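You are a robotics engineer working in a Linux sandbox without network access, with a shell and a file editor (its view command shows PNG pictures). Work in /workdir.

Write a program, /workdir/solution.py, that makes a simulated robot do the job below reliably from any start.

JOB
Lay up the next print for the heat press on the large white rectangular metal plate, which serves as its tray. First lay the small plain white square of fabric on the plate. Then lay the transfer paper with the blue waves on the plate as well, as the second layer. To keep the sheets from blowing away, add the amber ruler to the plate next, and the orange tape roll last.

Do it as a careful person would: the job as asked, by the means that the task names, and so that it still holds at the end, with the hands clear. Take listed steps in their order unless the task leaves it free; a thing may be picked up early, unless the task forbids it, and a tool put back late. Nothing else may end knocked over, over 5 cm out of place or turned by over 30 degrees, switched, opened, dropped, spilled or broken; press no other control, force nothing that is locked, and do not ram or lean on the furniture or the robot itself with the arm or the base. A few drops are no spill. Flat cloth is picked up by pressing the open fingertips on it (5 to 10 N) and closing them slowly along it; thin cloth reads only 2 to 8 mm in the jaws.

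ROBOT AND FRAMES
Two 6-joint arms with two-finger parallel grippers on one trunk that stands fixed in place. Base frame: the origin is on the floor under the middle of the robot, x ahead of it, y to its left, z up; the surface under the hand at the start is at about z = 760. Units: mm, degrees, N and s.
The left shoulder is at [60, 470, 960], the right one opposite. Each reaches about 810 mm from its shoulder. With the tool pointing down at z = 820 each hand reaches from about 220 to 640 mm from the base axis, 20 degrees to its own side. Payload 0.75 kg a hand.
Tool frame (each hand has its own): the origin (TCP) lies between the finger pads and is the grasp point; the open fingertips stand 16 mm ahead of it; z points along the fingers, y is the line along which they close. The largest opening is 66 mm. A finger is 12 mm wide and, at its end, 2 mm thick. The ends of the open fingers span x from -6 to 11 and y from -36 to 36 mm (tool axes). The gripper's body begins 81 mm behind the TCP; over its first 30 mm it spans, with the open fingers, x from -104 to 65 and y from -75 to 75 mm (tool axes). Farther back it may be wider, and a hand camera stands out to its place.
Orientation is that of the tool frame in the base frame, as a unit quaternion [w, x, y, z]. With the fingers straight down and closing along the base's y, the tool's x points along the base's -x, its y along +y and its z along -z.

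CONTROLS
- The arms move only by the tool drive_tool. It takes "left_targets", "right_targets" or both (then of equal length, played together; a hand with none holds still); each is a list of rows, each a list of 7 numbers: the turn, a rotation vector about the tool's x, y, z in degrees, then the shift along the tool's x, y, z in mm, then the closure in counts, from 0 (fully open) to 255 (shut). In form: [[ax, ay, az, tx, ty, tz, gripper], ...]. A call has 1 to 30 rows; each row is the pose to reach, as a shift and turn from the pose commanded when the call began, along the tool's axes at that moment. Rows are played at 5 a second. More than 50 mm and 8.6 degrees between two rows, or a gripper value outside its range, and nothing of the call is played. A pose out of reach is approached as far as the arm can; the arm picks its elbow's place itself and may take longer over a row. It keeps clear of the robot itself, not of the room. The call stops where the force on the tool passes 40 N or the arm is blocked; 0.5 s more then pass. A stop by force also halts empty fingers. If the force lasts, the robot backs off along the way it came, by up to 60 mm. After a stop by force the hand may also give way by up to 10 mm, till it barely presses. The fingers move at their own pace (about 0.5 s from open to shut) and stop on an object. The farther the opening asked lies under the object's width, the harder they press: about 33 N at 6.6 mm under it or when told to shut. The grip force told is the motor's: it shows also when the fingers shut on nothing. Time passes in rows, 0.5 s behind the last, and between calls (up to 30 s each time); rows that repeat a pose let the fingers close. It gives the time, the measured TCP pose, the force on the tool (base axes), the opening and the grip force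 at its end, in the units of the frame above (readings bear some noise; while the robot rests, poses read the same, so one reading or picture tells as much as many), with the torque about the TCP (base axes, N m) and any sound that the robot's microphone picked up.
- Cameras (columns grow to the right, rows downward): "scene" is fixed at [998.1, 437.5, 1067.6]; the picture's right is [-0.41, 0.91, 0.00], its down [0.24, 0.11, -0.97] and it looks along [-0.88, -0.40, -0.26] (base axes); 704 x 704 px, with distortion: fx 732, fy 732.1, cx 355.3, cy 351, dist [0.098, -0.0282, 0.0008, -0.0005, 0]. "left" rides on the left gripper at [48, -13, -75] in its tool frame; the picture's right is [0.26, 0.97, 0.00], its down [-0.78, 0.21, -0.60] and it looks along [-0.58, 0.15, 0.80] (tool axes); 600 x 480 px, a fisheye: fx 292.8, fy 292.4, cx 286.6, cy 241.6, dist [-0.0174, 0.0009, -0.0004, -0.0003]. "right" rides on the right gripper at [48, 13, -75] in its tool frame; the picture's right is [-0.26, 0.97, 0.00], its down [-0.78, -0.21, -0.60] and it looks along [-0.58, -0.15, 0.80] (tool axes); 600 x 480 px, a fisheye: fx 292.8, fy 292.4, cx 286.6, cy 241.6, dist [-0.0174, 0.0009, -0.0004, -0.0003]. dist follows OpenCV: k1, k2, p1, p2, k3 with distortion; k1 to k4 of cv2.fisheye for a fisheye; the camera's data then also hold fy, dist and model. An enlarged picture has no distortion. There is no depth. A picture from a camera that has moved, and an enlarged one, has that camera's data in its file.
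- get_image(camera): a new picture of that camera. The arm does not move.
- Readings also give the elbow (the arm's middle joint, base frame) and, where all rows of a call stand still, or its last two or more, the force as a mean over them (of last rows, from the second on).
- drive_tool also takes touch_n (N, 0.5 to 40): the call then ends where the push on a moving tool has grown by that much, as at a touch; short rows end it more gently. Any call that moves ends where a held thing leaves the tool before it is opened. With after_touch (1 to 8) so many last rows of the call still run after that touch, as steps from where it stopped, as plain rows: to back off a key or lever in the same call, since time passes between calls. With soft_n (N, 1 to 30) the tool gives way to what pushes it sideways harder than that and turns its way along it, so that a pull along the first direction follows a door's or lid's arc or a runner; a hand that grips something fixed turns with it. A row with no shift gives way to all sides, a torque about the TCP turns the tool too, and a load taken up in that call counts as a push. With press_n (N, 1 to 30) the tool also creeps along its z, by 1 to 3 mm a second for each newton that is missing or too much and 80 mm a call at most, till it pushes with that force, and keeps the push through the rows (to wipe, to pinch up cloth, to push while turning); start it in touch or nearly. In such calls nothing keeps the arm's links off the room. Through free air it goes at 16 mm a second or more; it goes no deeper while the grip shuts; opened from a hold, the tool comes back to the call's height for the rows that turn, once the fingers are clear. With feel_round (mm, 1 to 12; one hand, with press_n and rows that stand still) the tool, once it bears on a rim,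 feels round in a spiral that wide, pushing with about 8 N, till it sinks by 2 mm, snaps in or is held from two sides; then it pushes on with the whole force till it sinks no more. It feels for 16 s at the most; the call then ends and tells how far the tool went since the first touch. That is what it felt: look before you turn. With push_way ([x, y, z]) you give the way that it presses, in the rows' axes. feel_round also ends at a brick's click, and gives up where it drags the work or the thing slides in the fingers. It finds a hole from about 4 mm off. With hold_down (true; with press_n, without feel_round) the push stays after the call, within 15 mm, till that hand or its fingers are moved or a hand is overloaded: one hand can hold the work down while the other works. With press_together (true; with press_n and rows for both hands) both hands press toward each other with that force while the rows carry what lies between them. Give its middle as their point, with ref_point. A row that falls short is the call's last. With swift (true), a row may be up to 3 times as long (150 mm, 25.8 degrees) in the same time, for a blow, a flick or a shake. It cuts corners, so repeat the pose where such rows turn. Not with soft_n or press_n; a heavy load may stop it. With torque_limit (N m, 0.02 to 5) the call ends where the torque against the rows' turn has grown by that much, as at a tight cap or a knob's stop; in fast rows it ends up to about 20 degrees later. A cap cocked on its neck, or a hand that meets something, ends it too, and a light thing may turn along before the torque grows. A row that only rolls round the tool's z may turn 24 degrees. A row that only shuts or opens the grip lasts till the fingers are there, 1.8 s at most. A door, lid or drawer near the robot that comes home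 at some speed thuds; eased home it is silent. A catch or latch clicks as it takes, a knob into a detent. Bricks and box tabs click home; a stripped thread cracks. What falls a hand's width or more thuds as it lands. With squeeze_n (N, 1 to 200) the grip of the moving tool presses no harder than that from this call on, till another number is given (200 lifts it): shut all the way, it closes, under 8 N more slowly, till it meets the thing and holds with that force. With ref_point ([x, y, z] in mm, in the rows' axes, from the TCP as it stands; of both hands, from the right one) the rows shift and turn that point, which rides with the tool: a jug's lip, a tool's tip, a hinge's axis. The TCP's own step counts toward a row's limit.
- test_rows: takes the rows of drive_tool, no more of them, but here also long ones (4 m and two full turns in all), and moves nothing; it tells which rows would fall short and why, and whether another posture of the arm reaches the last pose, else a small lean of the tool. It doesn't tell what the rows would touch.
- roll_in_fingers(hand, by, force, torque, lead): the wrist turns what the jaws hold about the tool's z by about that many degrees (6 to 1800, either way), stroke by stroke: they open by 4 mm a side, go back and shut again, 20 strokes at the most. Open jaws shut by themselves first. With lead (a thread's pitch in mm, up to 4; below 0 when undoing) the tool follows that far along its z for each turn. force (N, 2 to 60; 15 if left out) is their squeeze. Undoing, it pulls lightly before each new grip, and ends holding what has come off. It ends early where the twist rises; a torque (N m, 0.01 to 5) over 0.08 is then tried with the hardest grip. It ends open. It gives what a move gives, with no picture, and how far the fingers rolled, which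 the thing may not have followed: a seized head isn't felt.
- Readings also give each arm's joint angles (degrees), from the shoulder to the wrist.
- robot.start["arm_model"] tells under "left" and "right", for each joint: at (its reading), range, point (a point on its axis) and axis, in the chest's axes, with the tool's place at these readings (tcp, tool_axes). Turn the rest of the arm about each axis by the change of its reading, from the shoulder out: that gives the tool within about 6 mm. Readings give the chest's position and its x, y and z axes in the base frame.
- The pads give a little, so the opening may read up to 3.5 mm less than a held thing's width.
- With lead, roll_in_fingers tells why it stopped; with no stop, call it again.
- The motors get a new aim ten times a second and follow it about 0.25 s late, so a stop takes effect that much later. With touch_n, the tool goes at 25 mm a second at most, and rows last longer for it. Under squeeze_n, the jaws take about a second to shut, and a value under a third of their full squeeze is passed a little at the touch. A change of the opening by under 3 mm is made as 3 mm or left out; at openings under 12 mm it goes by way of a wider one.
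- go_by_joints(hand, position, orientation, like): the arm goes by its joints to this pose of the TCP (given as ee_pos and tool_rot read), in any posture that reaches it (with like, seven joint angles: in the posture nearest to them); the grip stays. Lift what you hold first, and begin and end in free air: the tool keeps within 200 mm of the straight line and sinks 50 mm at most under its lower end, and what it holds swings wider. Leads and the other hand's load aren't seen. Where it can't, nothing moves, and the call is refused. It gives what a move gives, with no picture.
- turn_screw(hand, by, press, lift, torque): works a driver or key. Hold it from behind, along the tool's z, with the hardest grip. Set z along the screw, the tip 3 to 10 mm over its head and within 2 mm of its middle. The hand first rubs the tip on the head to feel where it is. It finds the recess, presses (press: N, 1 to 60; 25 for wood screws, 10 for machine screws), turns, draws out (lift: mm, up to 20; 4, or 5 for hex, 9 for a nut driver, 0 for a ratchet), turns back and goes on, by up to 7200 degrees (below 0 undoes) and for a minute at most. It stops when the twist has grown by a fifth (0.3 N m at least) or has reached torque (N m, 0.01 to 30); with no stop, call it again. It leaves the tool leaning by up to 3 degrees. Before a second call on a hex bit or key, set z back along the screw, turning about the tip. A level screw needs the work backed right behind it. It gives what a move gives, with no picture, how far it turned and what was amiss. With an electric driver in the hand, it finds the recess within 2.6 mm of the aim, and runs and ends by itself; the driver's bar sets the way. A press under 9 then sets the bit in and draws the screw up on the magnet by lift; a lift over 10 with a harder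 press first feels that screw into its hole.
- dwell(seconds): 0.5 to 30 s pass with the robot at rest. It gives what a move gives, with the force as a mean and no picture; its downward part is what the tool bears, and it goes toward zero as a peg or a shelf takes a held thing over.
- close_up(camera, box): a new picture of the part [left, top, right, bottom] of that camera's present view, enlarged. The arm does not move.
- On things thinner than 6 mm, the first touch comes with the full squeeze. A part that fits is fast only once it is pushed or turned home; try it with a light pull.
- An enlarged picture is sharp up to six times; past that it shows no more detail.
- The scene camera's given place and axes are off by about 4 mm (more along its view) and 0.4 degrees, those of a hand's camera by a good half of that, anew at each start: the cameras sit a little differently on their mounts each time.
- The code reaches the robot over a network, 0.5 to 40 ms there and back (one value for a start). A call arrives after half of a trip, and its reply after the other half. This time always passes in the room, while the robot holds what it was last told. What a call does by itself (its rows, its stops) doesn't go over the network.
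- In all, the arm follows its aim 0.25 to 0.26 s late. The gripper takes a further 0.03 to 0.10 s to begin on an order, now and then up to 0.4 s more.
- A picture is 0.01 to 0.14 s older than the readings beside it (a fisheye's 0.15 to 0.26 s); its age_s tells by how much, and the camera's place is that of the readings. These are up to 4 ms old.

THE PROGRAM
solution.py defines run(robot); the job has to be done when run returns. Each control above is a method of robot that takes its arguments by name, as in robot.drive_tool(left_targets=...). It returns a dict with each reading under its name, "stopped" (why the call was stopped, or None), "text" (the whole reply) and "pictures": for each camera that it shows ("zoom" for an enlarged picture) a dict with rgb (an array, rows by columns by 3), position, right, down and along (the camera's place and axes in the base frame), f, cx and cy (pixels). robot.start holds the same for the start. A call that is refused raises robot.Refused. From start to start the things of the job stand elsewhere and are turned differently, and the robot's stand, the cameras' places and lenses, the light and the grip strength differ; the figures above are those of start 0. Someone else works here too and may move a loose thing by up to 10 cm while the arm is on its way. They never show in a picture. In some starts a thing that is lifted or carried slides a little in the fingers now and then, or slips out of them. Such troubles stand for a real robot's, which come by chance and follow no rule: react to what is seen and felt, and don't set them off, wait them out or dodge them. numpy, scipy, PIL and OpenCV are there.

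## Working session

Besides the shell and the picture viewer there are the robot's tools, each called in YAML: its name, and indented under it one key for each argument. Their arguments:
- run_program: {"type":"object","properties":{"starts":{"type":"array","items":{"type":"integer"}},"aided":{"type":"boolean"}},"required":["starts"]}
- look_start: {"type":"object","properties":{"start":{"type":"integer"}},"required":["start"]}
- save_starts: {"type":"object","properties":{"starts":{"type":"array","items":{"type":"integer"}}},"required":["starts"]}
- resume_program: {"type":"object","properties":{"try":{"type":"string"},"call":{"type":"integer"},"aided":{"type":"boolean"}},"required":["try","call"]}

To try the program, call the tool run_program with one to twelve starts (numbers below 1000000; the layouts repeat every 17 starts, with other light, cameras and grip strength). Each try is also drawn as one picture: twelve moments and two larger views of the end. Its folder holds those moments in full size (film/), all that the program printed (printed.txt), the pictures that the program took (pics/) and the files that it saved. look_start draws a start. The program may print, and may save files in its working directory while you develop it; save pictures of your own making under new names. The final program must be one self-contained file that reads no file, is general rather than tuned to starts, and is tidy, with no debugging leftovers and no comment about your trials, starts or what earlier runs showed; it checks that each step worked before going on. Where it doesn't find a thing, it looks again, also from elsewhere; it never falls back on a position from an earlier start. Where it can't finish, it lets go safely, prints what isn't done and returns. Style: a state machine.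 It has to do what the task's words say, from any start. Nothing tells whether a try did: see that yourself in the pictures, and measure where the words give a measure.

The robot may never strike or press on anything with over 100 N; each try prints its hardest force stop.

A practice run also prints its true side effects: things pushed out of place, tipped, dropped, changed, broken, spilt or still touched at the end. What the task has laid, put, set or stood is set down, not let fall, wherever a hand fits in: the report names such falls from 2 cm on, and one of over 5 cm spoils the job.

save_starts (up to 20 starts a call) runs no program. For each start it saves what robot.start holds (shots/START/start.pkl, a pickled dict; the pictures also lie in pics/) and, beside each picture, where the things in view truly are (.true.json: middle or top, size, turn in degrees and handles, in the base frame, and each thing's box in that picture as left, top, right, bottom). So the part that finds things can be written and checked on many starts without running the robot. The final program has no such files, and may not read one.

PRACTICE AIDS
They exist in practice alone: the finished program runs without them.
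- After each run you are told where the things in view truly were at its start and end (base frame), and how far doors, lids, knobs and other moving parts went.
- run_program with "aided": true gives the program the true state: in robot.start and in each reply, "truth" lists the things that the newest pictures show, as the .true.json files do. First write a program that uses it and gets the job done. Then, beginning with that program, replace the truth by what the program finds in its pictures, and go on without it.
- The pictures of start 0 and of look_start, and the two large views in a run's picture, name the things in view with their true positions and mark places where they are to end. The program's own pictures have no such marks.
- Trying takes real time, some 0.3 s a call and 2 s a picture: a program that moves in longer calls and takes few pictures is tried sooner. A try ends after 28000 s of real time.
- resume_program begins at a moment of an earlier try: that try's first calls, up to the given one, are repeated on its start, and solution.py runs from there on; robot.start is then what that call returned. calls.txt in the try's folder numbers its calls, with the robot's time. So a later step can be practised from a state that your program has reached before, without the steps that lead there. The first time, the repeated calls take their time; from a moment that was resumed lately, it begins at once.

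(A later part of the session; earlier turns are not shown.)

```bash
cd /workdir && cat src/30_vision.py src/40_table.py
```

```text
# ---------------------------------------------------------------- things

HIDDEN, DARK, WHITE, BLUE, PINK, ORANGE = range(6)
CELL = 2.5                                          # mm in a cell of the top view
GRID = np.stack(np.meshgrid(np.arange(170.0, 770.0, CELL), np.arange(-380.0, 720.0, CELL)), axis=-1)


def cell_of(points):
    return (np.asarray(points)[..., :2] - GRID[0, 0]) / CELL


def raised(points, height):
    return np.concatenate([points, np.zeros_like(points[..., :1]) + TABLE_Z + height], axis=-1)


def morph(mask, operation, cells):
    return cv2.morphologyEx(mask.astype(np.uint8), operation, np.ones((cells, cells))) > 0


def to_base(points, place):
    return spin(points, place[2]) + place[:2]


def to_own(points, place):
    return spin(np.asarray(points)[..., :2] - place[:2], -place[2])


@dataclass(frozen=True)
class Kind:
    """A thing's shape and colours. Its place is (x, y, bearing of its length)."""
    name: str
    length: float
    width: float
    thickness: float
    colour: int
    motif: int = None           # the colour of a print on it
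    hole: float = 0.0           # a ring's inner diameter

    @property
    def period(self):
        """The turn after which its outline is the same again."""
        return 5.0 if self.hole else 90.0 if self.length == self.width else 180.0

    def depth(self, points):
        """How far points, in the thing's own axes, lie inside its outline."""
        if self.hole:
            radius = np.linalg.norm(points, axis=-1)
            return np.minimum(self.length / 2 - radius, radius - self.hole / 2)
        return np.minimum(self.length / 2 - np.abs(points[..., 0]), self.width / 2 - np.abs(points[..., 1]))

    def bodies(self, place, margin, low, high):
        """The corners of convex bodies that enclose it between two heights."""
        if self.hole:
            radii = (self.hole / 2 - margin, self.length / 2 + margin + 1.0)
            parts = [[radius * heading(angle + step) for radius in radii for step in (0, 30)]
                     for angle in range(0, 360, 30)]
        else:
            half = np.array([self.length, self.width]) / 2 + margin
            parts = [half * [(1, 1), (1, -1), (-1, -1), (-1, 1)]]
        return [np.vstack([raised(to_base(part, place), height) for height in (low, high)]) for part in parts]

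    def outline(self):
        """Points along its edges and their outward normals, in its own axes."""
        if self.hole:
            rays = np.array([heading(angle) for angle in range(0, 360, 4)])
            return rays * self.length / 2, rays
        points, normals = [], []
        for angle in range(0, 360, 90):
            out, along = (self.length, self.width) if angle % 180 == 0 else (self.width, self.length)
            steps = np.linspace(5.0 - along / 2, along / 2 - 5.0, max(6, round(along / 4)))
            points.append(spin(np.c_[np.full(len(steps), out / 2), steps], angle))
            normals.append(np.tile(heading(angle), (len(steps), 1)))
        return np.vstack(points), np.vstack(normals)


PLATE = Kind("plate", 178.0, 127.0, 1.0, WHITE)
FABRIC = Kind("fabric square", 90.0, 80.0, 1.3, WHITE)
PAPER = Kind("wave transfer", 99.5, 99.5, 0.5, WHITE, motif=BLUE)
OTHER_PAPER = Kind("other transfer", 99.5, 99.5, 0.5, WHITE, motif=PINK)
RULER = Kind("ruler", 150.0, 28.0, 3.0, ORANGE)
TAPE = Kind("tape roll", 92.0, 92.0, 12.0, ORANGE, hole=75.0)
SHEETS = (FABRIC, PAPER)
LAYERS = (FABRIC, PAPER, RULER, TAPE)
KINDS = (PAPER, PLATE, FABRIC, OTHER_PAPER, RULER, TAPE)        # the least mistakable first
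HANG = {FABRIC: 60.0, PAPER: 50.0, RULER: 0.0, TAPE: 0.0}       # how far a held thing hangs below the fingertips
STACK_HEIGHT = 3.5                                  # of the plate with both sheets on it


# ---------------------------------------------------------------- pictures

def colour_classes(rgb):
    """Sort the pixels of a picture in which white is (1, 1, 1)."""
    red, green, blue = np.moveaxis(rgb, 2, 0)
    classes = np.full(red.shape, DARK, np.uint8)
    bright = np.maximum(red, blue) > 0.6
    classes[bright] = WHITE
    classes[bright & (blue - red > 0.25 * blue)] = BLUE
    classes[bright & (red - green > 0.2 * red) & (blue > green)] = PINK
    classes[(red > 0.35) & (red - blue > 0.42 * red) & (green > blue)] = ORANGE
    return classes


class View:
    """One picture, with what is known of the camera that took it."""

    MOST_SURPRISE = 16.0        # a match that moves the camera by more squared sigmas than this is a false one

    def __init__(self, name, picture, belief, arm=None):
        self.name, self.picture, self.belief, self.arm = name, picture, belief, arm
        rgb = cv2.GaussianBlur(picture["rgb"].astype(np.float32), (0, 0), 0.8)
        self.shades = {WHITE: rgb[..., 1], ORANGE: rgb[..., 0] - rgb[..., 2]}
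        on_table = self.top(0.0, rgb)[GRID[..., 0] > 240.0]
        pale = on_table[on_table.min(axis=1) > np.maximum(160.0, 0.75 * on_table.max(axis=1))]
        self.rgb = rgb / (np.median(pale, axis=0) if len(pale) > 100 else 230.0)
        self.classes = colour_classes(self.rgb)
        if arm:
            rows, columns = np.indices(self.classes.shape)
            self.classes[np.hypot(columns - picture["cx"], rows - picture["cy"]) > 1.05 * picture["f"]] = HIDDEN
            self.hide_hand(arm)

    # -- the camera

    def camera(self):
        """Its best known position and axes."""
        position = np.array(self.picture["position"], float)
        axes = nearest_rotation(np.array([self.picture[key] for key in ("right", "down", "along")], float).T)
        mount = self.belief[self.name, "mount"]
        if not self.arm:
            return position + mount[:3], turn(mount[3:]) @ axes
        read_tcp, read_axes = self.arm.as_read()
        tcp, tool = self.arm.tool()
        return (tcp + tool @ (read_axes.T @ (position - read_tcp) + mount[:3]),
                tool @ turn(mount[3:]) @ read_axes.T @ axes)

    def camera_link(self):
        """How the camera's shift and turn follow from the unknowns."""
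        if not self.arm:
            return self.belief.link({(self.name, "mount"): np.eye(6)})
        tcp, tool = self.arm.tool()
        lever = np.eye(6)
        lever[:3, 3:] = np.radians(np.cross(np.eye(3), self.camera()[0] - tcp)).T
        return self.belief.link({(self.name, "offsets"): lever @ self.arm.forward(self.arm.true_angles)[2],
                                 (self.name, "trim"): lever,
                                 (self.name, "mount"): np.kron(np.eye(2), tool)})

    def project(self, points, camera=None):
        """The pixels at which points are seen; far outside the picture for those that cannot be."""
        position, axes = camera or self.camera()
        x, y, z = np.moveaxis((points - position) @ axes, -1, 0)
        k = self.picture["dist"]
        off_axis = np.maximum(np.hypot(x, y), 1e-9)
        angle = np.arctan2(off_axis, z)
        if self.picture.get("model") == "fisheye":
            scale = angle * np.polyval([k[3], k[2], k[1], k[0], 1.0], angle ** 2) / off_axis
            u, v = x * scale, y * scale
        else:
            scale = np.tan(np.minimum(angle, 0.9)) / off_axis
            x, y = x * scale, y * scale
            square = x * x + y * y
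            radial = np.polyval([k[4], k[1], k[0], 1.0], square)
            u = x * radial + 2 * k[2] * x * y + k[3] * (square + 2 * x * x)
            v = y * radial + 2 * k[3] * x * y + k[2] * (square + 2 * y * y)
        return np.stack([self.picture["f"] * u + self.picture["cx"],
                         self.picture["fy"] * v + self.picture["cy"]], axis=-1)

    # -- what hides the table

    def hide(self, bodies):
        """Mark convex bodies, each given by its corners, as hiding what lies behind them."""
        shares, camera = np.linspace(0.0, 0.5, 4)[:, None, None, None], self.camera()
        for corners in bodies:
            points = (corners[None, :, None] * shares + corners[None, None] * (1.0 - shares)).reshape(-1, 3)
            hull = cv2.convexHull(np.round(self.project(points, camera)).astype(np.int32))
            cv2.fillConvexPoly(self.classes, hull, HIDDEN)

    def hide_hand(self, arm):
        tcp, axes = arm.tool()
        sections = [(19.0, 9.0, 5.0), (-35.0, 18.0, 30.0), (-85.0, 22.0, 32.0)]    # z, half width, thickness
        fingers = [[(x, side * (arm.width / 2 + y), z) for z, half, thick in sections
                    for x in (-half, half) for y in (-3.0, thick)] for side in (-1.0, 1.0)]
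        self.hide(np.array(fingers) @ axes.T + tcp)

    def without(self, bodies):
        """The same view with these bodies blanked out."""
        view = copy.copy(self)
        view.classes = self.classes.copy()
        view.hide(bodies)
        return view

    def top(self, height=0.0, image=None):
        """The colour classes, or another image, on a level plane as seen from above."""
        points = raised(GRID, height)
        pixels = self.project(points).astype(np.float32)
        rays = self.camera()[0] - points
        pixels[rays[..., 2] < 0.24 * np.linalg.norm(rays, axis=-1)] = -10.0
        return cv2.remap(self.classes if image is None else image, pixels, None, cv2.INTER_NEAREST)

    def stands_out(self, height):
        """Where, on a level plane, something is whiter or more colourful than glare on the table."""
        rgb = self.top(height, self.rgb)
        low, high = rgb.min(axis=2), rgb.max(axis=2)
        return (low > 0.82) | ((high > 0.55) & (low < 0.52 * high))

    # -- finding things

    def search(self, kind, base, top=None):
        """The place that looks most like this kind of thing, or None. A given top view is known to show it."""
        best, place = 0.35 if top is None else 0.0, None
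        top = self.top(base + 0.7 * kind.thickness) if top is None else top
        own = top == kind.colour
        if kind is RULER:
            own = morph(own, cv2.MORPH_CLOSE, 4)
        motif = top == kind.motif
        printed = kind.motif and best > 0.0
        if own.sum() < 100 or (printed and motif.sum() < 30):
            return None
        inside = np.where(own | motif | ((top > DARK) & (kind is PLATE)), 1.0,
                          np.where(top > WHITE, -4.0, -1.5)) * (top != HIDDEN)
        around = np.where(own, -1.5, 1.0) * (top != HIDDEN)
        size = math.ceil((math.hypot(kind.length, kind.width) / 2 + 10.0) / CELL)
        steps = np.arange(-size, size + 1) * CELL
        stencil = np.stack(np.meshgrid(steps, steps), axis=-1)

        def mean(image, mask):
            return cv2.filter2D(image.astype(np.float32), -1, (mask / mask.sum()).astype(np.float32),
                                borderType=cv2.BORDER_CONSTANT)

        for yaw in np.arange(0.0, kind.period, 5.0):
            depth = kind.depth(spin(stencil, -yaw))
            score = (mean(inside, depth > 1.0) + mean(around, (depth < -3.0) & (depth > -10.0))) / 2
            if printed:
                score = score * (mean(motif, depth > 1.0) > 0.03)
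            cell = np.unravel_index(np.argmax(score * (GRID[..., 0] > 225.0)), score.shape)
            if score[cell] > best:
                best, place = score[cell], np.r_[GRID[cell], yaw]
        return place

    def colours(self, kind, place, base=0.0):
        """The share of each colour class in a thing's footprint."""
        inside = kind.depth(to_own(GRID, place)) > min(8.0, kind.width / 5) * (not kind.hole)
        top = self.top(base + 0.7 * kind.thickness)
        return np.bincount(top[inside], minlength=ORANGE + 1) / max(inside.sum(), 1)

    def edges(self, kind, pixels, across, reach):
        """For each outline pixel: how far outward the thing's edge is seen, and whether one is."""
        steps = np.arange(-reach - 2.5, reach + 2.51, 0.5)
        path = np.moveaxis(pixels[:, None, ::-1] + steps[:, None] * across[:, None, ::-1], -1, 0)
        classes = map_coordinates(self.classes, path, order=0, cval=HIDDEN)
        hidden = (classes == HIDDEN) | ((classes == ORANGE) & (kind.colour == WHITE))
        shade = map_coordinates(self.shades[kind.colour], path, order=1)
        drop = np.where(hidden[:, :-4] | hidden[:, 4:], 0.0, np.maximum(shade[:, :-4] - shade[:, 4:], 0.0))
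        steps = steps[2:-2]
        peak = 3 + np.argmax((drop * np.exp(-0.5 * (steps / reach) ** 2))[:, 3:-3], axis=1)
        near = peak[:, None] + np.arange(-3, 4)
        weight = np.take_along_axis(drop, near, axis=1) ** 2
        middle = len(steps) // 2 + 2
        visible = ~hidden[:, middle - 6:middle + 7].any(axis=1)
        offset = (weight * steps[near]).sum(axis=1) / (weight.sum(axis=1) + 1e-9)
        return offset, visible & (weight[:, 3] > 18.0 ** 2), visible

    def fit(self, kind, place, covariance, base):
        """Match a thing's outline to the picture's edges.

        The unknowns are the camera's shift and turn, the change of the thing's place, and how
        much blur swells it; `covariance` says how free the first nine are.
        """
        position, axes = self.camera()
        points, normals = kind.outline()
        facing_away = (spin(normals, place[2]) * (spin(points, place[2]) + place[:2] - position[:2])).sum(1) > 0
        heights = (base + kind.thickness * np.where(facing_away, 1.0, 0.0))[:, None]

        def pixels_of(change, outline=points):
            world = raised(spin(outline, place[2] + change[8]) + place[:2] + change[6:8], heights)
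            return self.project(world, (position + change[:3], turn(change[3:6]) @ axes))

        prior = np.linalg.inv(np.pad(covariance, (0, 1)) + np.diag([0.0] * 9 + [0.25 ** 2]))
        expected = np.r_[np.zeros(9), 0.3]
        change = expected.copy()
        for reach in (24.0, 16.0, 10.0, 6.0, 3.0, 3.0):
            pixels = pixels_of(change)
            along = pixels_of(change, points + spin(normals, 90.0)) - pixels
            outward = pixels_of(change, points + normals) - pixels
            across = spin(along, 90.0) / (np.linalg.norm(along, axis=1, keepdims=True) + 1e-9)
            per_mm = (across * outward).sum(axis=1)
            across *= np.sign(per_mm)[:, None]
            slopes = np.c_[np.array([((pixels_of(change + step) - pixels) * across).sum(axis=1) * 20.0
                                     for step in 0.05 * np.eye(10)[:9]]).T, np.ones(len(points))]
            doubt = math.sqrt(np.median(np.einsum("ij,jk,ik->i", slopes[:, :9], covariance, slopes[:, :9])))
            reach = min(reach, math.ceil(3.0 + 3.0 * doubt))
            offset, found, visible = self.edges(kind, pixels, across, reach)
            if found.sum() < 12:
                return Match(change[:9], covariance, 0.0, visible.mean())
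            sigma = 0.35 + 0.2 * np.abs(per_mm)
            miss, step = offset - change[9], np.zeros(10)
            for scale in (reach / 2.0, reach / 4.0, reach / 6.0):
                weight = found / sigma ** 2 / (1.0 + ((miss - slopes @ step) / scale) ** 2)
                information = prior + slopes.T @ (weight[:, None] * slopes)
                step = np.linalg.solve(information, slopes.T @ (weight * miss) + prior @ (expected - change))
            change = change + step
        agrees = found & (np.abs(miss - slopes @ step) < 0.7 + 0.5 * np.abs(per_mm))
        credible = change[:6] @ np.linalg.solve(covariance[:6, :6], change[:6]) < self.MOST_SURPRISE
        return Match(change[:9], np.linalg.inv(information)[:9, :9], agrees.mean() * credible, visible.mean())


@dataclass(frozen=True)
class Match:
    change: np.ndarray
    covariance: np.ndarray
    support: float              # share of the outline that lies on an edge
    visible: float              # share of the outline that the picture could show

    @property
    def quality(self):
        return self.support / max(self.visible, 0.05)


# ---------------------------------------------------------------- the table

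class Table:
    """What lies where, kept up from the pictures of all cameras."""

    LOOSE = np.array([15.0, 15.0, 12.0])            # doubt in the place of a thing that was just found
    CLUTTER_HEIGHT = 56.0                           # taken for anything that is not a known thing
    SHELF_X, SHELF_HEIGHT = 205.0, 78.0             # the robot's own stand

    def __init__(self, robot, belief, arms):
        self.robot, self.belief, self.arms = robot, belief, arms
        self.known = set()                          # things whose place holds
        self.shapes = {kind: kind for kind in KINDS}    # their outlines as they lie; a sheet may be folded
        self.laid = []                              # things on the plate, from the bottom up
        self.creases = set()                        # where the paper was pinched, in its own axes
        self.clutter = np.zeros(GRID.shape[:2])     # evidence of other things
        self.clutter_distance = np.full(GRID.shape[:2], 1000.0)
        self.view = None
        belief.reset(("scene", "mount"), [8.0] * 3 + [0.6] * 3)
        for kind in KINDS:
            belief.reset(kind, self.LOOSE, [400.0, 150.0, 0.0])

    def place(self, kind):
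        return self.belief[kind].copy()

    def on_plate(self, kind):
        """A thing's place in the plate's axes."""
        place, plate = self.place(kind), self.place(PLATE)
        return np.r_[to_own(place, plate), place[2] - plate[2]]

    def overhang(self, kind):
        """How far a thing's outline stands out beyond the plate's."""
        return -PLATE.depth(to_base(kind.outline()[0], self.on_plate(kind))).min()

    def touches_plate(self, kind):
        return PLATE.depth(to_base(kind.outline()[0], self.on_plate(kind))).max() > 0.0

    def expect(self, kind, place, shape=None):
        self.belief.reset(kind, self.LOOSE, place)
        self.shapes[kind] = shape or kind
        self.known.add(kind)

    # -- looking

    def look(self, *cameras, pictures=None):
        """Bring the table up to date from new pictures, or given ones. Returns the things seen."""
        pictures = pictures or {camera: self.robot.get_image(camera=camera)["pictures"][camera] for camera in cameras}
        views = [View(camera, pictures[camera], self.belief, self.arms.get(camera)) for camera in cameras]
        seen = [self.study(view) for view in views]
        if self.known.issuperset((PLATE, *LAYERS)) and not any(arm.load for arm in self.arms.values()):
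            for view, things in zip(views, seen):
                if view.arm and things:
                    self.note_clutter(view)
        return sum(seen, [])

    def study(self, view):
        self.view = view
        loads = [arm.load for arm in self.arms.values()]
        if view.arm and view.arm.load:
            self.measure_load(view)
            view.hide(self.load_bodies(view.arm))
        free = [kind for kind in KINDS if kind not in loads and not (kind in self.laid and kind in SHEETS)]
        return [kind for kind in sorted(free, key=lambda kind: kind not in self.known) if self.locate(view, kind)]

    def measure_load(self, view):
        """See how a stiff thing sits in the fingers."""
        arm, kind, pose = view.arm, view.arm.load, view.arm.pose
        if kind not in SHEETS:
            place = arm.grip.place_held(pose)
            free = np.diag(np.r_[[0.3] * 3, [0.1] * 3, self.LOOSE / 2] ** 2)
            match = view.fit(kind, place, free, max(pose.height, 0.0))
            if match.quality > 0.7 and match.support > 0.3:
                arm.grip = arm.grip.holding(place + match.change[6:], pose)

    @staticmethod
    def load_bodies(arm):
        pose, kind = arm.pose, arm.load
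        place, lowest = arm.grip.place_held(pose), max(pose.height - HANG[kind], 0.0)
        if kind is FABRIC and lowest:
            return replace(kind, width=30.0).bodies(np.r_[pose.xy, pose.yaw], 4.0, lowest, pose.height)
        if kind in SHEETS:
            return kind.bodies(place, 12.0, lowest, pose.height)
        return kind.bodies(place, 4.0, lowest - 3.0, pose.height + kind.thickness + 3.0)

    def base(self, kind, place=None):
        """How high the underside of a thing is where it lies, or at another place."""
        place = self.place(kind) if place is None else place
        on_sheets = self.laid and kind not in (PLATE, *SHEETS) and PLATE.depth(to_own(place, self.place(PLATE))) > 0
        return STACK_HEIGHT + 4.5 * (kind is TAPE) if on_sheets else 0.0

    def apart(self, view, kind, margin):
        """The view without the other known things of the same colour."""
        loads = [arm.load for arm in self.arms.values()]
        others = [other for other in self.known if other.colour == kind.colour and other not in (kind, *loads)]
        return view.without([body for other in others for body in other.bodies(
            self.place(other), margin, self.base(other), self.base(other) + other.thickness + 1.0)])

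    def locate(self, view, kind):
        """Follow a thing from its known place, or find it anew. Returns whether it was seen."""
        view = self.apart(view, kind, 1.0) if kind.colour == ORANGE else view
        camera_link = view.camera_link()
        link = np.vstack([camera_link, self.belief.link({kind: np.eye(3)})])
        place, match, least = self.place(kind), None, 0.45 if kind.colour == ORANGE else 0.6
        doubtful = kind not in self.known or self.shapes[kind] is not kind
        if not doubtful:
            self.belief.loosen(kind, [0.3, 0.3, 0.2])
            tracked = view.fit(kind, place, self.belief.spread(link), self.base(kind))
            if tracked.quality > 0.7 and tracked.support > 0.2:
                match = tracked
            doubtful = view.arm and tracked.quality < 0.9 and tracked.visible > 0.35
            least = max(least, tracked.support + 0.1)
        guess = view.search(kind, self.base(kind)) if doubtful else None
        if guess is not None and (kind not in self.known or np.linalg.norm((guess - place)[:2]) < 130.0):
            guess[2] = place[2] + wrap(guess[2] - place[2], kind.period)
            free = np.pad(self.belief.spread(camera_link), (0, 3)) + np.diag(np.r_[np.zeros(6), self.LOOSE ** 2])
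            fresh = view.fit(kind, guess, free, self.base(kind, guess))
            if fresh.quality > 0.8 and fresh.support > least and self.may_be(view, kind, guess):
                self.expect(kind, guess)
                match = fresh
        if match:
            self.belief.update(link, match.change, match.covariance)
        if kind in self.known and view.arm and self.belied(view, kind, match):
            self.known.discard(kind)
        return match is not None and kind in self.known

    def may_be(self, view, kind, place):
        """Whether what was matched here bears the right print, and is not some other known thing."""
        if kind.colour != WHITE or kind is PLATE:
            return True
        colours = view.colours(kind, place)
        wrong = sum(colours[colour] for colour in (BLUE, PINK) if colour != kind.motif)
        printed = colours[kind.motif] > max(0.03, 3.0 * wrong) if kind.motif else wrong < 0.03
        return printed and all(np.linalg.norm((self.place(other) - place)[:2]) > 30.0
                               for other in self.known if other is not kind and other.colour == WHITE)

    def belied(self, view, kind, match):
        """Whether a near picture shows bare table, or the wrong print, where a thing should be."""
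        place = self.place(kind)
        if np.linalg.norm(view.camera()[0] - raised(place[:2], 0.0)) > 380.0:
            return False
        colours = view.colours(self.shapes[kind], place, self.base(kind))
        misprinted = kind in SHEETS and colours[PINK] + colours[BLUE] * (kind is FABRIC) > 0.1
        bare = colours[DARK] + colours[WHITE] * (kind.colour == ORANGE)
        return misprinted or (not match and bare > {PLATE: 0.05, TAPE: 0.5}.get(kind, 0.3))

    def locate_roughly(self, kind, within=130.0):
        """Take an unexplained patch of a thing's colour for it: it may lie folded, tilted or overlapped."""
        view, last = self.apart(self.view, kind, 3.0), self.place(kind)
        if kind not in SHEETS:
            place = view.search(kind, self.base(kind))
            if place is not None:
                self.expect(kind, place)
            return place is not None
        top = view.top(2.0)
        own = ((top == WHITE) | (top == BLUE)) & morph(view.stands_out(2.0), cv2.MORPH_CLOSE, 9)
        own &= (self.clutter_distance > 10.0) & (GRID[..., 0] > 205.0)
        count, labels = cv2.connectedComponents(morph(own, cv2.MORPH_OPEN, 4).astype(np.uint8))
        for patch in sorted((labels == label for label in range(1, count)), key=np.sum, reverse=True):
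            share = patch.sum() * CELL ** 2 / (kind.length * kind.width)
            if (0.15 < share < 1.5 and (top[patch] == BLUE).mean() < (0.5 if kind.motif else 0.03)
                    and np.linalg.norm(GRID[patch].mean(axis=0) - last[:2]) < within):
                place, shape = view.search(kind, 0.0, np.where(patch | (top == DARK), top, HIDDEN)), kind
                if place is None or self.view.colours(kind, place)[DARK] > 0.1:
                    centre, (length, width), yaw = cv2.minAreaRect(GRID[patch].astype(np.float32))
                    place, shape = np.r_[centre, yaw], replace(kind, length=length + CELL, width=width + CELL)
                if shape is kind:
                    place[2] = last[2] + wrap(place[2] - last[2], kind.period)
                self.expect(kind, place, shape)
                return True
        return False

    def print_on_plate(self):
        """Where on the plate the latest picture shows the blue waves, or None."""
        points = to_own(GRID[self.view.top(STACK_HEIGHT) == BLUE], self.place(PLATE))
        points = points[PLATE.depth(points) > 0.0]
        return points.mean(axis=0) if len(points) > 20 else None

    # -- obstacles

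    def note_clutter(self, view):
        """Whatever else stands out from the table, half way up its height, counts as an obstacle."""
        height = self.CLUTTER_HEIGHT / 2
        margins = {kind: 35.0 if kind is PLATE and self.laid else 8.0 for kind in self.known}
        top = view.without([body for kind, margin in margins.items() for body in kind.bodies(
            self.place(kind), margin, 0.0, kind.thickness + 3.0)]).top(height)
        foreign = view.stands_out(height) & (top != ORANGE) & (GRID[..., 0] > 250.0)
        bare = view.top(height, view.rgb).max(axis=2) < 0.33
        if OTHER_PAPER in self.known:               # it may have been seen before it was recognised
            self.clutter[OTHER_PAPER.depth(to_own(GRID, self.place(OTHER_PAPER))) > -25.0] = 0.0
        self.clutter = np.clip(self.clutter + (top != HIDDEN) * (foreign - 2.0 * bare), -2.0, 3.0)
        solid = morph(self.clutter > 0, cv2.MORPH_OPEN, 5).astype(np.uint8)
        for _ in range(6):                          # it may go on where no picture has shown bare table
            solid = cv2.dilate(solid, np.ones((3, 3))) * (self.clutter >= 0)
        outside, inside = (cv2.distanceTransform(mask, cv2.DIST_L2, 3) for mask in (1 - solid, solid))
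        self.clutter_distance = CELL * np.minimum(outside - inside, 400.0)

    def clearance(self, points, ignore):
        """The least level distance from these points to anything that stands as high as they do."""
        heights = points[:, 2] - TABLE_Z
        distance = map_coordinates(self.clutter_distance, cell_of(points).T[::-1], order=1, mode="nearest")
        gaps = [distance[heights < self.CLUTTER_HEIGHT], points[heights < self.SHELF_HEIGHT, 0] - self.SHELF_X]
        for kind in self.known.difference(ignore):
            depth = self.shapes[kind].depth(to_own(points[heights < kind.thickness + 5.0], self.place(kind)))
            gaps.append(-np.minimum(depth, 0.5) if kind.colour == WHITE else -depth)
        return np.concatenate(gaps).min(initial=100.0)
```

```bash
cd /workdir && cat src/50_plan.py
```

```text
# ---------------------------------------------------------------- planning

@dataclass(frozen=True)
class Grip:
    """How the hand stands on a thing, in the thing's own axes."""
    taken: tuple                # the fingertips' middle as they come down
    held: tuple                 # and as they let go
    yaw: float
    opening: float
    roll: float = 0.0
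    cost: float = 0.0

    def pick(self, place, lean):
        return Pose(*to_base(self.taken, place), 0.0, place[2] + self.yaw, lean, self.roll)

    def put(self, place, lean):
        return Pose(*to_base(self.held, place), 0.0, place[2] + self.yaw, lean)

    def place_held(self, pose):
        yaw = pose.yaw - self.yaw
        return np.r_[pose.xy - spin(self.held, yaw), yaw]

    def holding(self, place, pose):
        return replace(self, held=tuple(to_own(pose.xy, place)), yaw=pose.yaw - place[2])


class Errand(Enum):
    LAY = auto()                # bring a thing to its berth on the plate
    SET_ASIDE = auto()          # take it off the plate, to get at what lies under it
    DRAG = auto()               # pull it over the table to where it can be grasped


@dataclass(frozen=True)
class Plan:
    errand: Errand
    kind: Kind
    arm: Arm
    grip: Grip
    pick_lean: float
    put_lean: float
    berth: tuple = (0.0, 0.0, 0.0)      # in the plate's axes if it is on the plate
    trailed: bool = False               # only the pinched edge is lifted, and the rest slides flat behind it

    def pick(self, table):
        return self.grip.pick(table.place(self.kind), self.pick_lean)

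    def target(self, table):
        frame = table.place(PLATE) if self.errand is Errand.LAY else np.zeros(3)
        return np.r_[to_base(self.berth[:2], frame), frame[2] + self.berth[2]]

    def put(self, table):
        return self.grip.put(self.target(table), self.put_lean)

    def hover(self, table):
        """Where laying begins. A sheet starts out over its free edge and is drawn flat from there."""
        if self.kind not in SHEETS:
            return self.put(table).backed(40.0)
        if self.trailed:
            return self.trailing(table)
        return self.short_of_put(table, 100.0 if self.kind is FABRIC else 15.0).at(HANG[self.kind] + 22.0)

    def trailing(self, table):
        """Where the fabric's last stretch begins, on which it straightens out behind the fingers."""
        return self.short_of_put(table, 40.0).backed(21.0)

    def short_of_put(self, table, way):
        """The pose for letting go, moved this far towards the held sheet's free edge."""
        put = self.put(table)
        inward = self.target(table)[:2] - put.xy
        return put.shifted(way * inward / np.linalg.norm(inward))


def hand_points(pose, opening):
    """Points on the outside of the fingers and on the underside of the gripper's body."""
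    fingers = [(x, side * (opening / 2 + y), z) for z, half, thick in
               [(16.0, 6.0, 2.0), (4.0, 9.0, 8.0), (-15.0, 13.0, 17.0), (-38.0, 18.0, 28.0)]
               for x in (-half, half) for y in (0.0, thick) for side in (-1, 1)]
    body = [(x, y, -81.0) for x in (-104.0, 0.0, 65.0) for y in (-75.0, 0.0, 75.0)]
    return np.array(fingers + body) @ pose.axes.T + pose.tcp


def rim_points(kind, place, height):
    return raised(to_base(kind.outline()[0][::3], place), height)


def crowding(gap, wanted):
    return 20.0 * max(0.0, 1.0 - gap / wanted) ** 2


def strain(arm, pose):
    """What it costs to work in a pose."""
    if not arm.reaches(pose):
        return math.inf
    return (max(0.0, arm.stretch(pose) - 545.0) / 15.0) ** 2 + (arm.twist(pose) / 110.0) ** 4


def cheapest(options, first_cost, complete):
    """The least total cost and its outcome, or None; `complete` gives an option's further cost and outcome."""
    lowest, best = math.inf, None
    for cost, option in sorted(((first_cost(option), option) for option in options), key=lambda pair: pair[0]):
        if cost >= lowest:
            break
        rest, outcome = complete(option)
        if cost + rest < lowest:
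            lowest, best = cost + rest, outcome
    return lowest, best


def lookout(arm, point, height):
    """A pose from which the arm's camera has a spot of the table in the open part of its picture."""
    yaw = 0.7 * bearing(point - arm.shoulder[:2])
    for lean in range(0, 41, 4):
        ahead = (height + 91.0) * math.tan(math.radians(lean + 8.0)) - 48.0 - 1.5 * lean
        pose = Pose(*(point - ahead * heading(yaw)), height, yaw, lean)
        if pose.x > 260.0 and arm.reaches(pose) and arm.stretch(pose) < 560.0:
            return pose
    return None


class Planner:
    """Chooses the arm, the grip, the berth and the way for an errand, each by its cost."""

    AWKWARD = 45.0              # a cost above which a thing is better dragged first
    FABRIC_INSET = 22.0         # from the edge to the pinch
    FABRIC_SPREAD = 5.0         # how far it moves on as the pinch opens
    PAPER_BITE = 30.0           # from the edge to the finger that stands on the paper
    PAPER_OPENING = 44.0
    PAPER_HELD = 25.0           # from the paper's middle to the pinch
    RULER_LANE = 25.0           # from the plate's middle line: wholly on the sheets
    TAPE_OFFSET = 37.0          # from the ruler's middle line: on the paper, with its rim on the ruler

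    def __init__(self, table):
        self.table = table
        self.lane_costs = {-1.0: 0.0, 1.0: 0.0}

    # -- the choices

    def grips(self, errand, kind):
        shape = self.table.shapes[kind]
        half = np.array([shape.length, shape.width]) / 2
        sides = [(side, way) for side in range(0, 360, 20 if kind is TAPE else 90) for way in (-1, 1)]
        if errand is Errand.DRAG:
            spots = {tuple(heading(side) * (half - 4.0 if kind is TAPE else np.maximum(half - 30.0, 0.0)))
                     for side, _ in sides}
            return [Grip(spot, spot, yaw, 14.0) for spot in spots for yaw in range(0, 360, 30)]
        if kind is FABRIC:
            # Both fingers stand on it near an edge, so that it follows them as one flap.
            whole = np.array([kind.length, kind.width]) / 2
            held = whole - self.FABRIC_INSET - self.FABRIC_SPREAD
            return [Grip(tuple(heading(side) * np.maximum(half - self.FABRIC_INSET, 0.0)),
                         tuple(heading(side) * held), side - 90.0 * way, 28.0,
                         cost=(np.abs(heading(side)) @ (half - whole) / 6.0) ** 2) for side, way in sides]
        if kind is PAPER:
            # One finger stands on it; the other, a little lower, on the table beside it.
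            creases = self.table.creases
            return [Grip(tuple(heading(side) * (half - self.PAPER_BITE + self.PAPER_OPENING / 2)),
                         tuple(heading(side) * self.PAPER_HELD), side - 90.0 * way, self.PAPER_OPENING, -0.6 * way,
                         cost=8.0 * (bool(creases) and side not in creases)) for side, way in sides]
        if kind is RULER:
            return [Grip((along, 0.0), (along, 0.0), yaw, opening, cost=(along / 25.0) ** 2 + (48.0 - opening) / 10.0)
                    for along in np.arange(-60.0, 61.0, 20.0) for yaw in (0.0, 180.0) for opening in (48.0, 39.0)]
        wall = (kind.length + kind.hole) / 4
        return [Grip(tuple(wall * heading(side)), tuple(wall * heading(side)), side - 90.0 * way, 32.0)
                for side, way in sides]

    def berths(self, plan):
        kind, place = plan.kind, self.table.place(plan.kind)
        if plan.errand is Errand.DRAG:
            home = bearing(self.home() - place[:2])
            return [(*(place[:2] + way * heading(home + veer)), place[2])
                    for way in (50.0, 90.0, 130.0) for veer in (-60.0, -30.0, 0.0, 30.0, 60.0)]
        if plan.errand is Errand.SET_ASIDE:
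            plate = self.table.place(PLATE)[:2]
            return [(*(plate + way * heading(side)), place[2]) for way in (170.0, 230.0) for side in range(0, 360, 30)]
        if kind is RULER:
            return [(0.0, side * self.RULER_LANE, yaw) for side in (-1, 1) for yaw in (0.0, 180.0)]
        if kind is TAPE:
            ruler = self.table.on_plate(RULER)
            across = heading(ruler[2] + 90.0)
            lane = across @ ruler[:2]
            spot = np.clip((lane - math.copysign(self.TAPE_OFFSET, lane)) * across, (-40.0, -14.0), (40.0, 14.0))
            return [(*spot, yaw) for yaw in range(0, 360, 20)]
        return [(0.0, 0.0, yaw + skew) for yaw in range(0, 360, 90) for skew in (-24.0, -12.0, 0.0, 12.0, 24.0)]

    def home(self):
        """The shoulder of the arm that is nearer to the plate."""
        plate = self.table.place(PLATE)[:2]
        shoulders = [arm.shoulder[:2] for arm in self.table.arms.values()]
        return min(shoulders, key=lambda spot: np.linalg.norm(spot - plate))

    # -- their costs

    def pick_cost(self, plan):
        pose = plan.pick(self.table)
        cost = strain(plan.arm, pose)
        if cost < math.inf:
            cost += (pose.lean / 15.0) ** 2 + plan.grip.cost
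            under = [plan.kind, PLATE] if self.table.touches_plate(plan.kind) else [plan.kind]
            cost += crowding(self.table.clearance(hand_points(pose, plan.grip.opening), under), 6.0)
            if plan.kind in SHEETS:
                cost += 0.5 * math.sin(math.radians(plan.arm.twist(pose))) ** 2
        return cost

    def berth_cost(self, plan):
        """Sheets are best laid square and across the plate, with the paper's crease away from the ruler."""
        cost = (plan.put_lean / 25.0) ** 2 + ((plan.put_lean - plan.pick_lean) / 20.0) ** 2
        if plan.trailed:
            cost += self.trail_cost(plan)
        elif plan.kind is FABRIC:
            # Hanging, it droops ahead of leaning fingers, and that corner folds under unless they lean further.
            cost += 8.0 + 2.0 * plan.pick_lean + 0.6 * plan.put_lean
            cost += 0.4 * max(min(2.0 * plan.pick_lean, plan.pick_lean + 25.0) - plan.put_lean, 0.0)
        if plan.errand is not Errand.LAY:
            return cost
        if plan.kind in SHEETS:
            along, across = spin(plan.grip.held, plan.berth[2])
            cost += abs(wrap(plan.berth[2], 90.0)) / (3.0 if plan.kind is FABRIC else 1.5)
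            cost += 6.0 if abs(along) > abs(across) else self.lane_costs[-np.sign(across)] * (plan.kind is PAPER)
        if plan.kind is TAPE:
            # Fingers that open across the plate would push the paper by its crease.
            cost += 8.0 * math.sin(math.radians(bearing(plan.grip.held) + plan.berth[2])) ** 2
        if plan.kind is RULER and PAPER in self.table.laid:
            yaw = self.table.on_plate(PAPER)[2]
            cost += sum(15.0 for side in self.table.creases if heading(yaw + side)[1] * np.sign(plan.berth[1]) > 0.7)
        return cost

    def trail_cost(self, plan):
        """The fabric stays flat if its pinched edge leads, and the hand turns and tips little on the way."""
        start, end = plan.pick(self.table), plan.trailing(self.table)
        swing = wrap(end.yaw - start.yaw)
        drift = wrap(bearing(end.xy - start.xy) - bearing(plan.grip.held) + plan.grip.yaw - start.yaw - swing / 2)
        return (drift / 28.0) ** 4 + (swing / 25.0) ** 2 + ((end.lean - start.lean) / 12.0) ** 2

    def put_cost(self, plan):
        table, kind = self.table, plan.kind
        pose, target = plan.put(table), plan.target(table)
        cost = strain(plan.arm, pose)
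        if cost < math.inf and plan.errand is not Errand.DRAG:
            cost = max(cost, strain(plan.arm, plan.hover(table)))
        if cost == math.inf:
            return cost
        under = [kind, PLATE, *table.laid] if plan.errand is Errand.LAY else [kind]
        cost += crowding(table.clearance(hand_points(pose, plan.grip.opening), set(under) - {RULER} | {kind}), 6.0)
        if plan.trailed:
            end = plan.hover(table)
            start = plan.pick(table).at(end.height)
            steps = [plan.arm.between(start, end, share, curved=True) for share in (0.2, 0.4, 0.6, 0.8)]
            cost = max(cost, *(strain(plan.arm, step) for step in steps))
            swept = np.vstack([rim_points(kind, plan.grip.place_held(step), 0.0) for step in steps]
                              + [hand_points(step, 0.0) for step in steps])
            cost += 0.4 * crowding(table.clearance(swept, under), 10.0)
            cost += 0.0 if table.clearance(swept, [*under, PAPER]) > 4.0 else math.inf
        if plan.errand is Errand.LAY:
            rims = [rim_points(kind, target, 0.0), rim_points(kind, plan.grip.place_held(plan.hover(table)), 25.0)]
            return cost + crowding(max(table.clearance(np.vstack(rims), under), -5.0), 15.0)
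        if plan.errand is Errand.DRAG:
            swept = [rim_points(kind, target + share * (table.place(kind) - target), 0.0) for share in (0.0, 0.3, 0.6)]
            gap = table.clearance(np.vstack(swept), under)
            cost += crowding(gap, 15.0) if gap > 4.0 else math.inf
        span = np.linalg.norm(target[:2] - self.home())
        return cost + 2.0 * crowding(table.clearance(rim_points(kind, target, 0.0), under), 35.0) + (span / 330.0) ** 4

    # -- the best of them

    def best_berth(self, plan, berths=None):
        """The cost of the cheapest way to set down what a plan picks up, and that way."""
        leans = range(0, 46, 5) if plan.kind in SHEETS and plan.errand is Errand.LAY else [plan.pick_lean]
        plans = [replace(plan, berth=berth, put_lean=lean, trailed=trailed)
                 for berth in berths or self.berths(plan) for lean in leans for trailed in {False, plan.kind is FABRIC}]
        return cheapest(plans, self.berth_cost, lambda option: (self.put_cost(option), option))

    def best_plan(self, errand, kind, berths=None):
        picks = [Plan(errand, kind, arm, grip, lean, lean)
                 for arm in self.table.arms.values() for grip in self.grips(errand, kind) for lean in range(0, 41, 5)]
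        return cheapest(picks, self.pick_cost, lambda pick: self.best_berth(pick, berths))

    def plan(self, errand, kind, may_drag):
        """The best plan for an errand, or one that first drags the thing to a better spot, or None."""
        if kind is PAPER:
            lanes = {side: [(0.0, side * self.RULER_LANE, yaw) for yaw in (0.0, 180.0)] for side in self.lane_costs}
            costs = {side: min(self.best_plan(Errand.LAY, RULER, lane)[0], 30.0) for side, lane in lanes.items()}
            self.lane_costs = {side: cost - min(costs.values()) for side, cost in costs.items()}
        cost, plan = self.best_plan(errand, kind)
        awkward = not plan or self.pick_cost(plan) + (kind is FABRIC) * self.berth_cost(plan) > self.AWKWARD
        if awkward and may_drag and not self.table.base(kind):
            drag_cost, drag = self.best_plan(Errand.DRAG, kind)
            return drag if drag_cost < cost else plan
        return plan

    def route(self, plan):
        """The poses by which to carry a thing to its berth: low, and round whatever lies in the way."""
        table, arm, kind = self.table, plan.arm, plan.kind
        start, end = arm.pose, plan.hover(table)
        if plan.trailed:
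            return [end]
        middle, aside = arm.between(start, end, 0.5), heading(bearing(end.xy - start.xy) + 90.0)
        steps = [way * heading(side) for way in (50.0, 100.0) for side in range(0, 360, 45)]
        stops = [replace(middle, yaw=yaw).shifted(shift * aside).at(end.height)
                 for shift in (-160.0, -110.0, -60.0, 0.0, 60.0, 110.0, 160.0)
                 for yaw in (start.yaw, middle.yaw, end.yaw)]
        stops += [pose.shifted(step).at(end.height) for pose in (start, end) for step in steps]
        high = HANG[kind] + table.CLUTTER_HEIGHT + 20.0
        routes = [(0.0, [end]), (30.0, [start.at(high), end.at(high), end])] + [(1.0, [stop, end]) for stop in stops]
        ignored = [kind, PLATE, *table.laid]

        def outline(pose):
            rim = rim_points(kind, arm.grip.place_held(pose), pose.height - HANG[kind] - 8.0)
            return np.vstack([rim, hand_points(pose, arm.width)]), rim * (1.0, 1.0, 0.0) + TABLE_Z * UP

        def cost(total, poses, limit):
            """Any step that ends near an obstacle, and no farther from it than it began, counts as a knock."""
            total += sum(strain(arm, pose) for pose in poses[:-1])
            before = outline(start)[0]
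            gap_before = table.clearance(before, ignored)
            for begin, finish in zip([start] + poses, poses):
                for share in np.linspace(0.0, 1.0, 17)[1:]:
                    if total >= limit:
                        return total
                    points, shadow = outline(arm.between(begin, finish, share))
                    step = np.linalg.norm((points - before)[:, :2], axis=1).max()
                    gap = table.clearance(points, ignored)
                    knock = gap < min(12.0, gap_at_end - 2.0, gap_before + 0.3 * step)
                    total += step * (0.01 + crowding(gap, 30.0) / 100.0 + 3.0 * knock
                                     + 0.04 * (table.clearance(shadow, ignored) < 0.0))
                    before, gap_before = points, gap
            return total

        gap_at_end = table.clearance(outline(end)[0], ignored)
        lowest, best = math.inf, [end]
        for surcharge, poses in routes:
            total = cost(surcharge, poses, lowest)
            if total < lowest:
                lowest, best = total, poses
        return best
```

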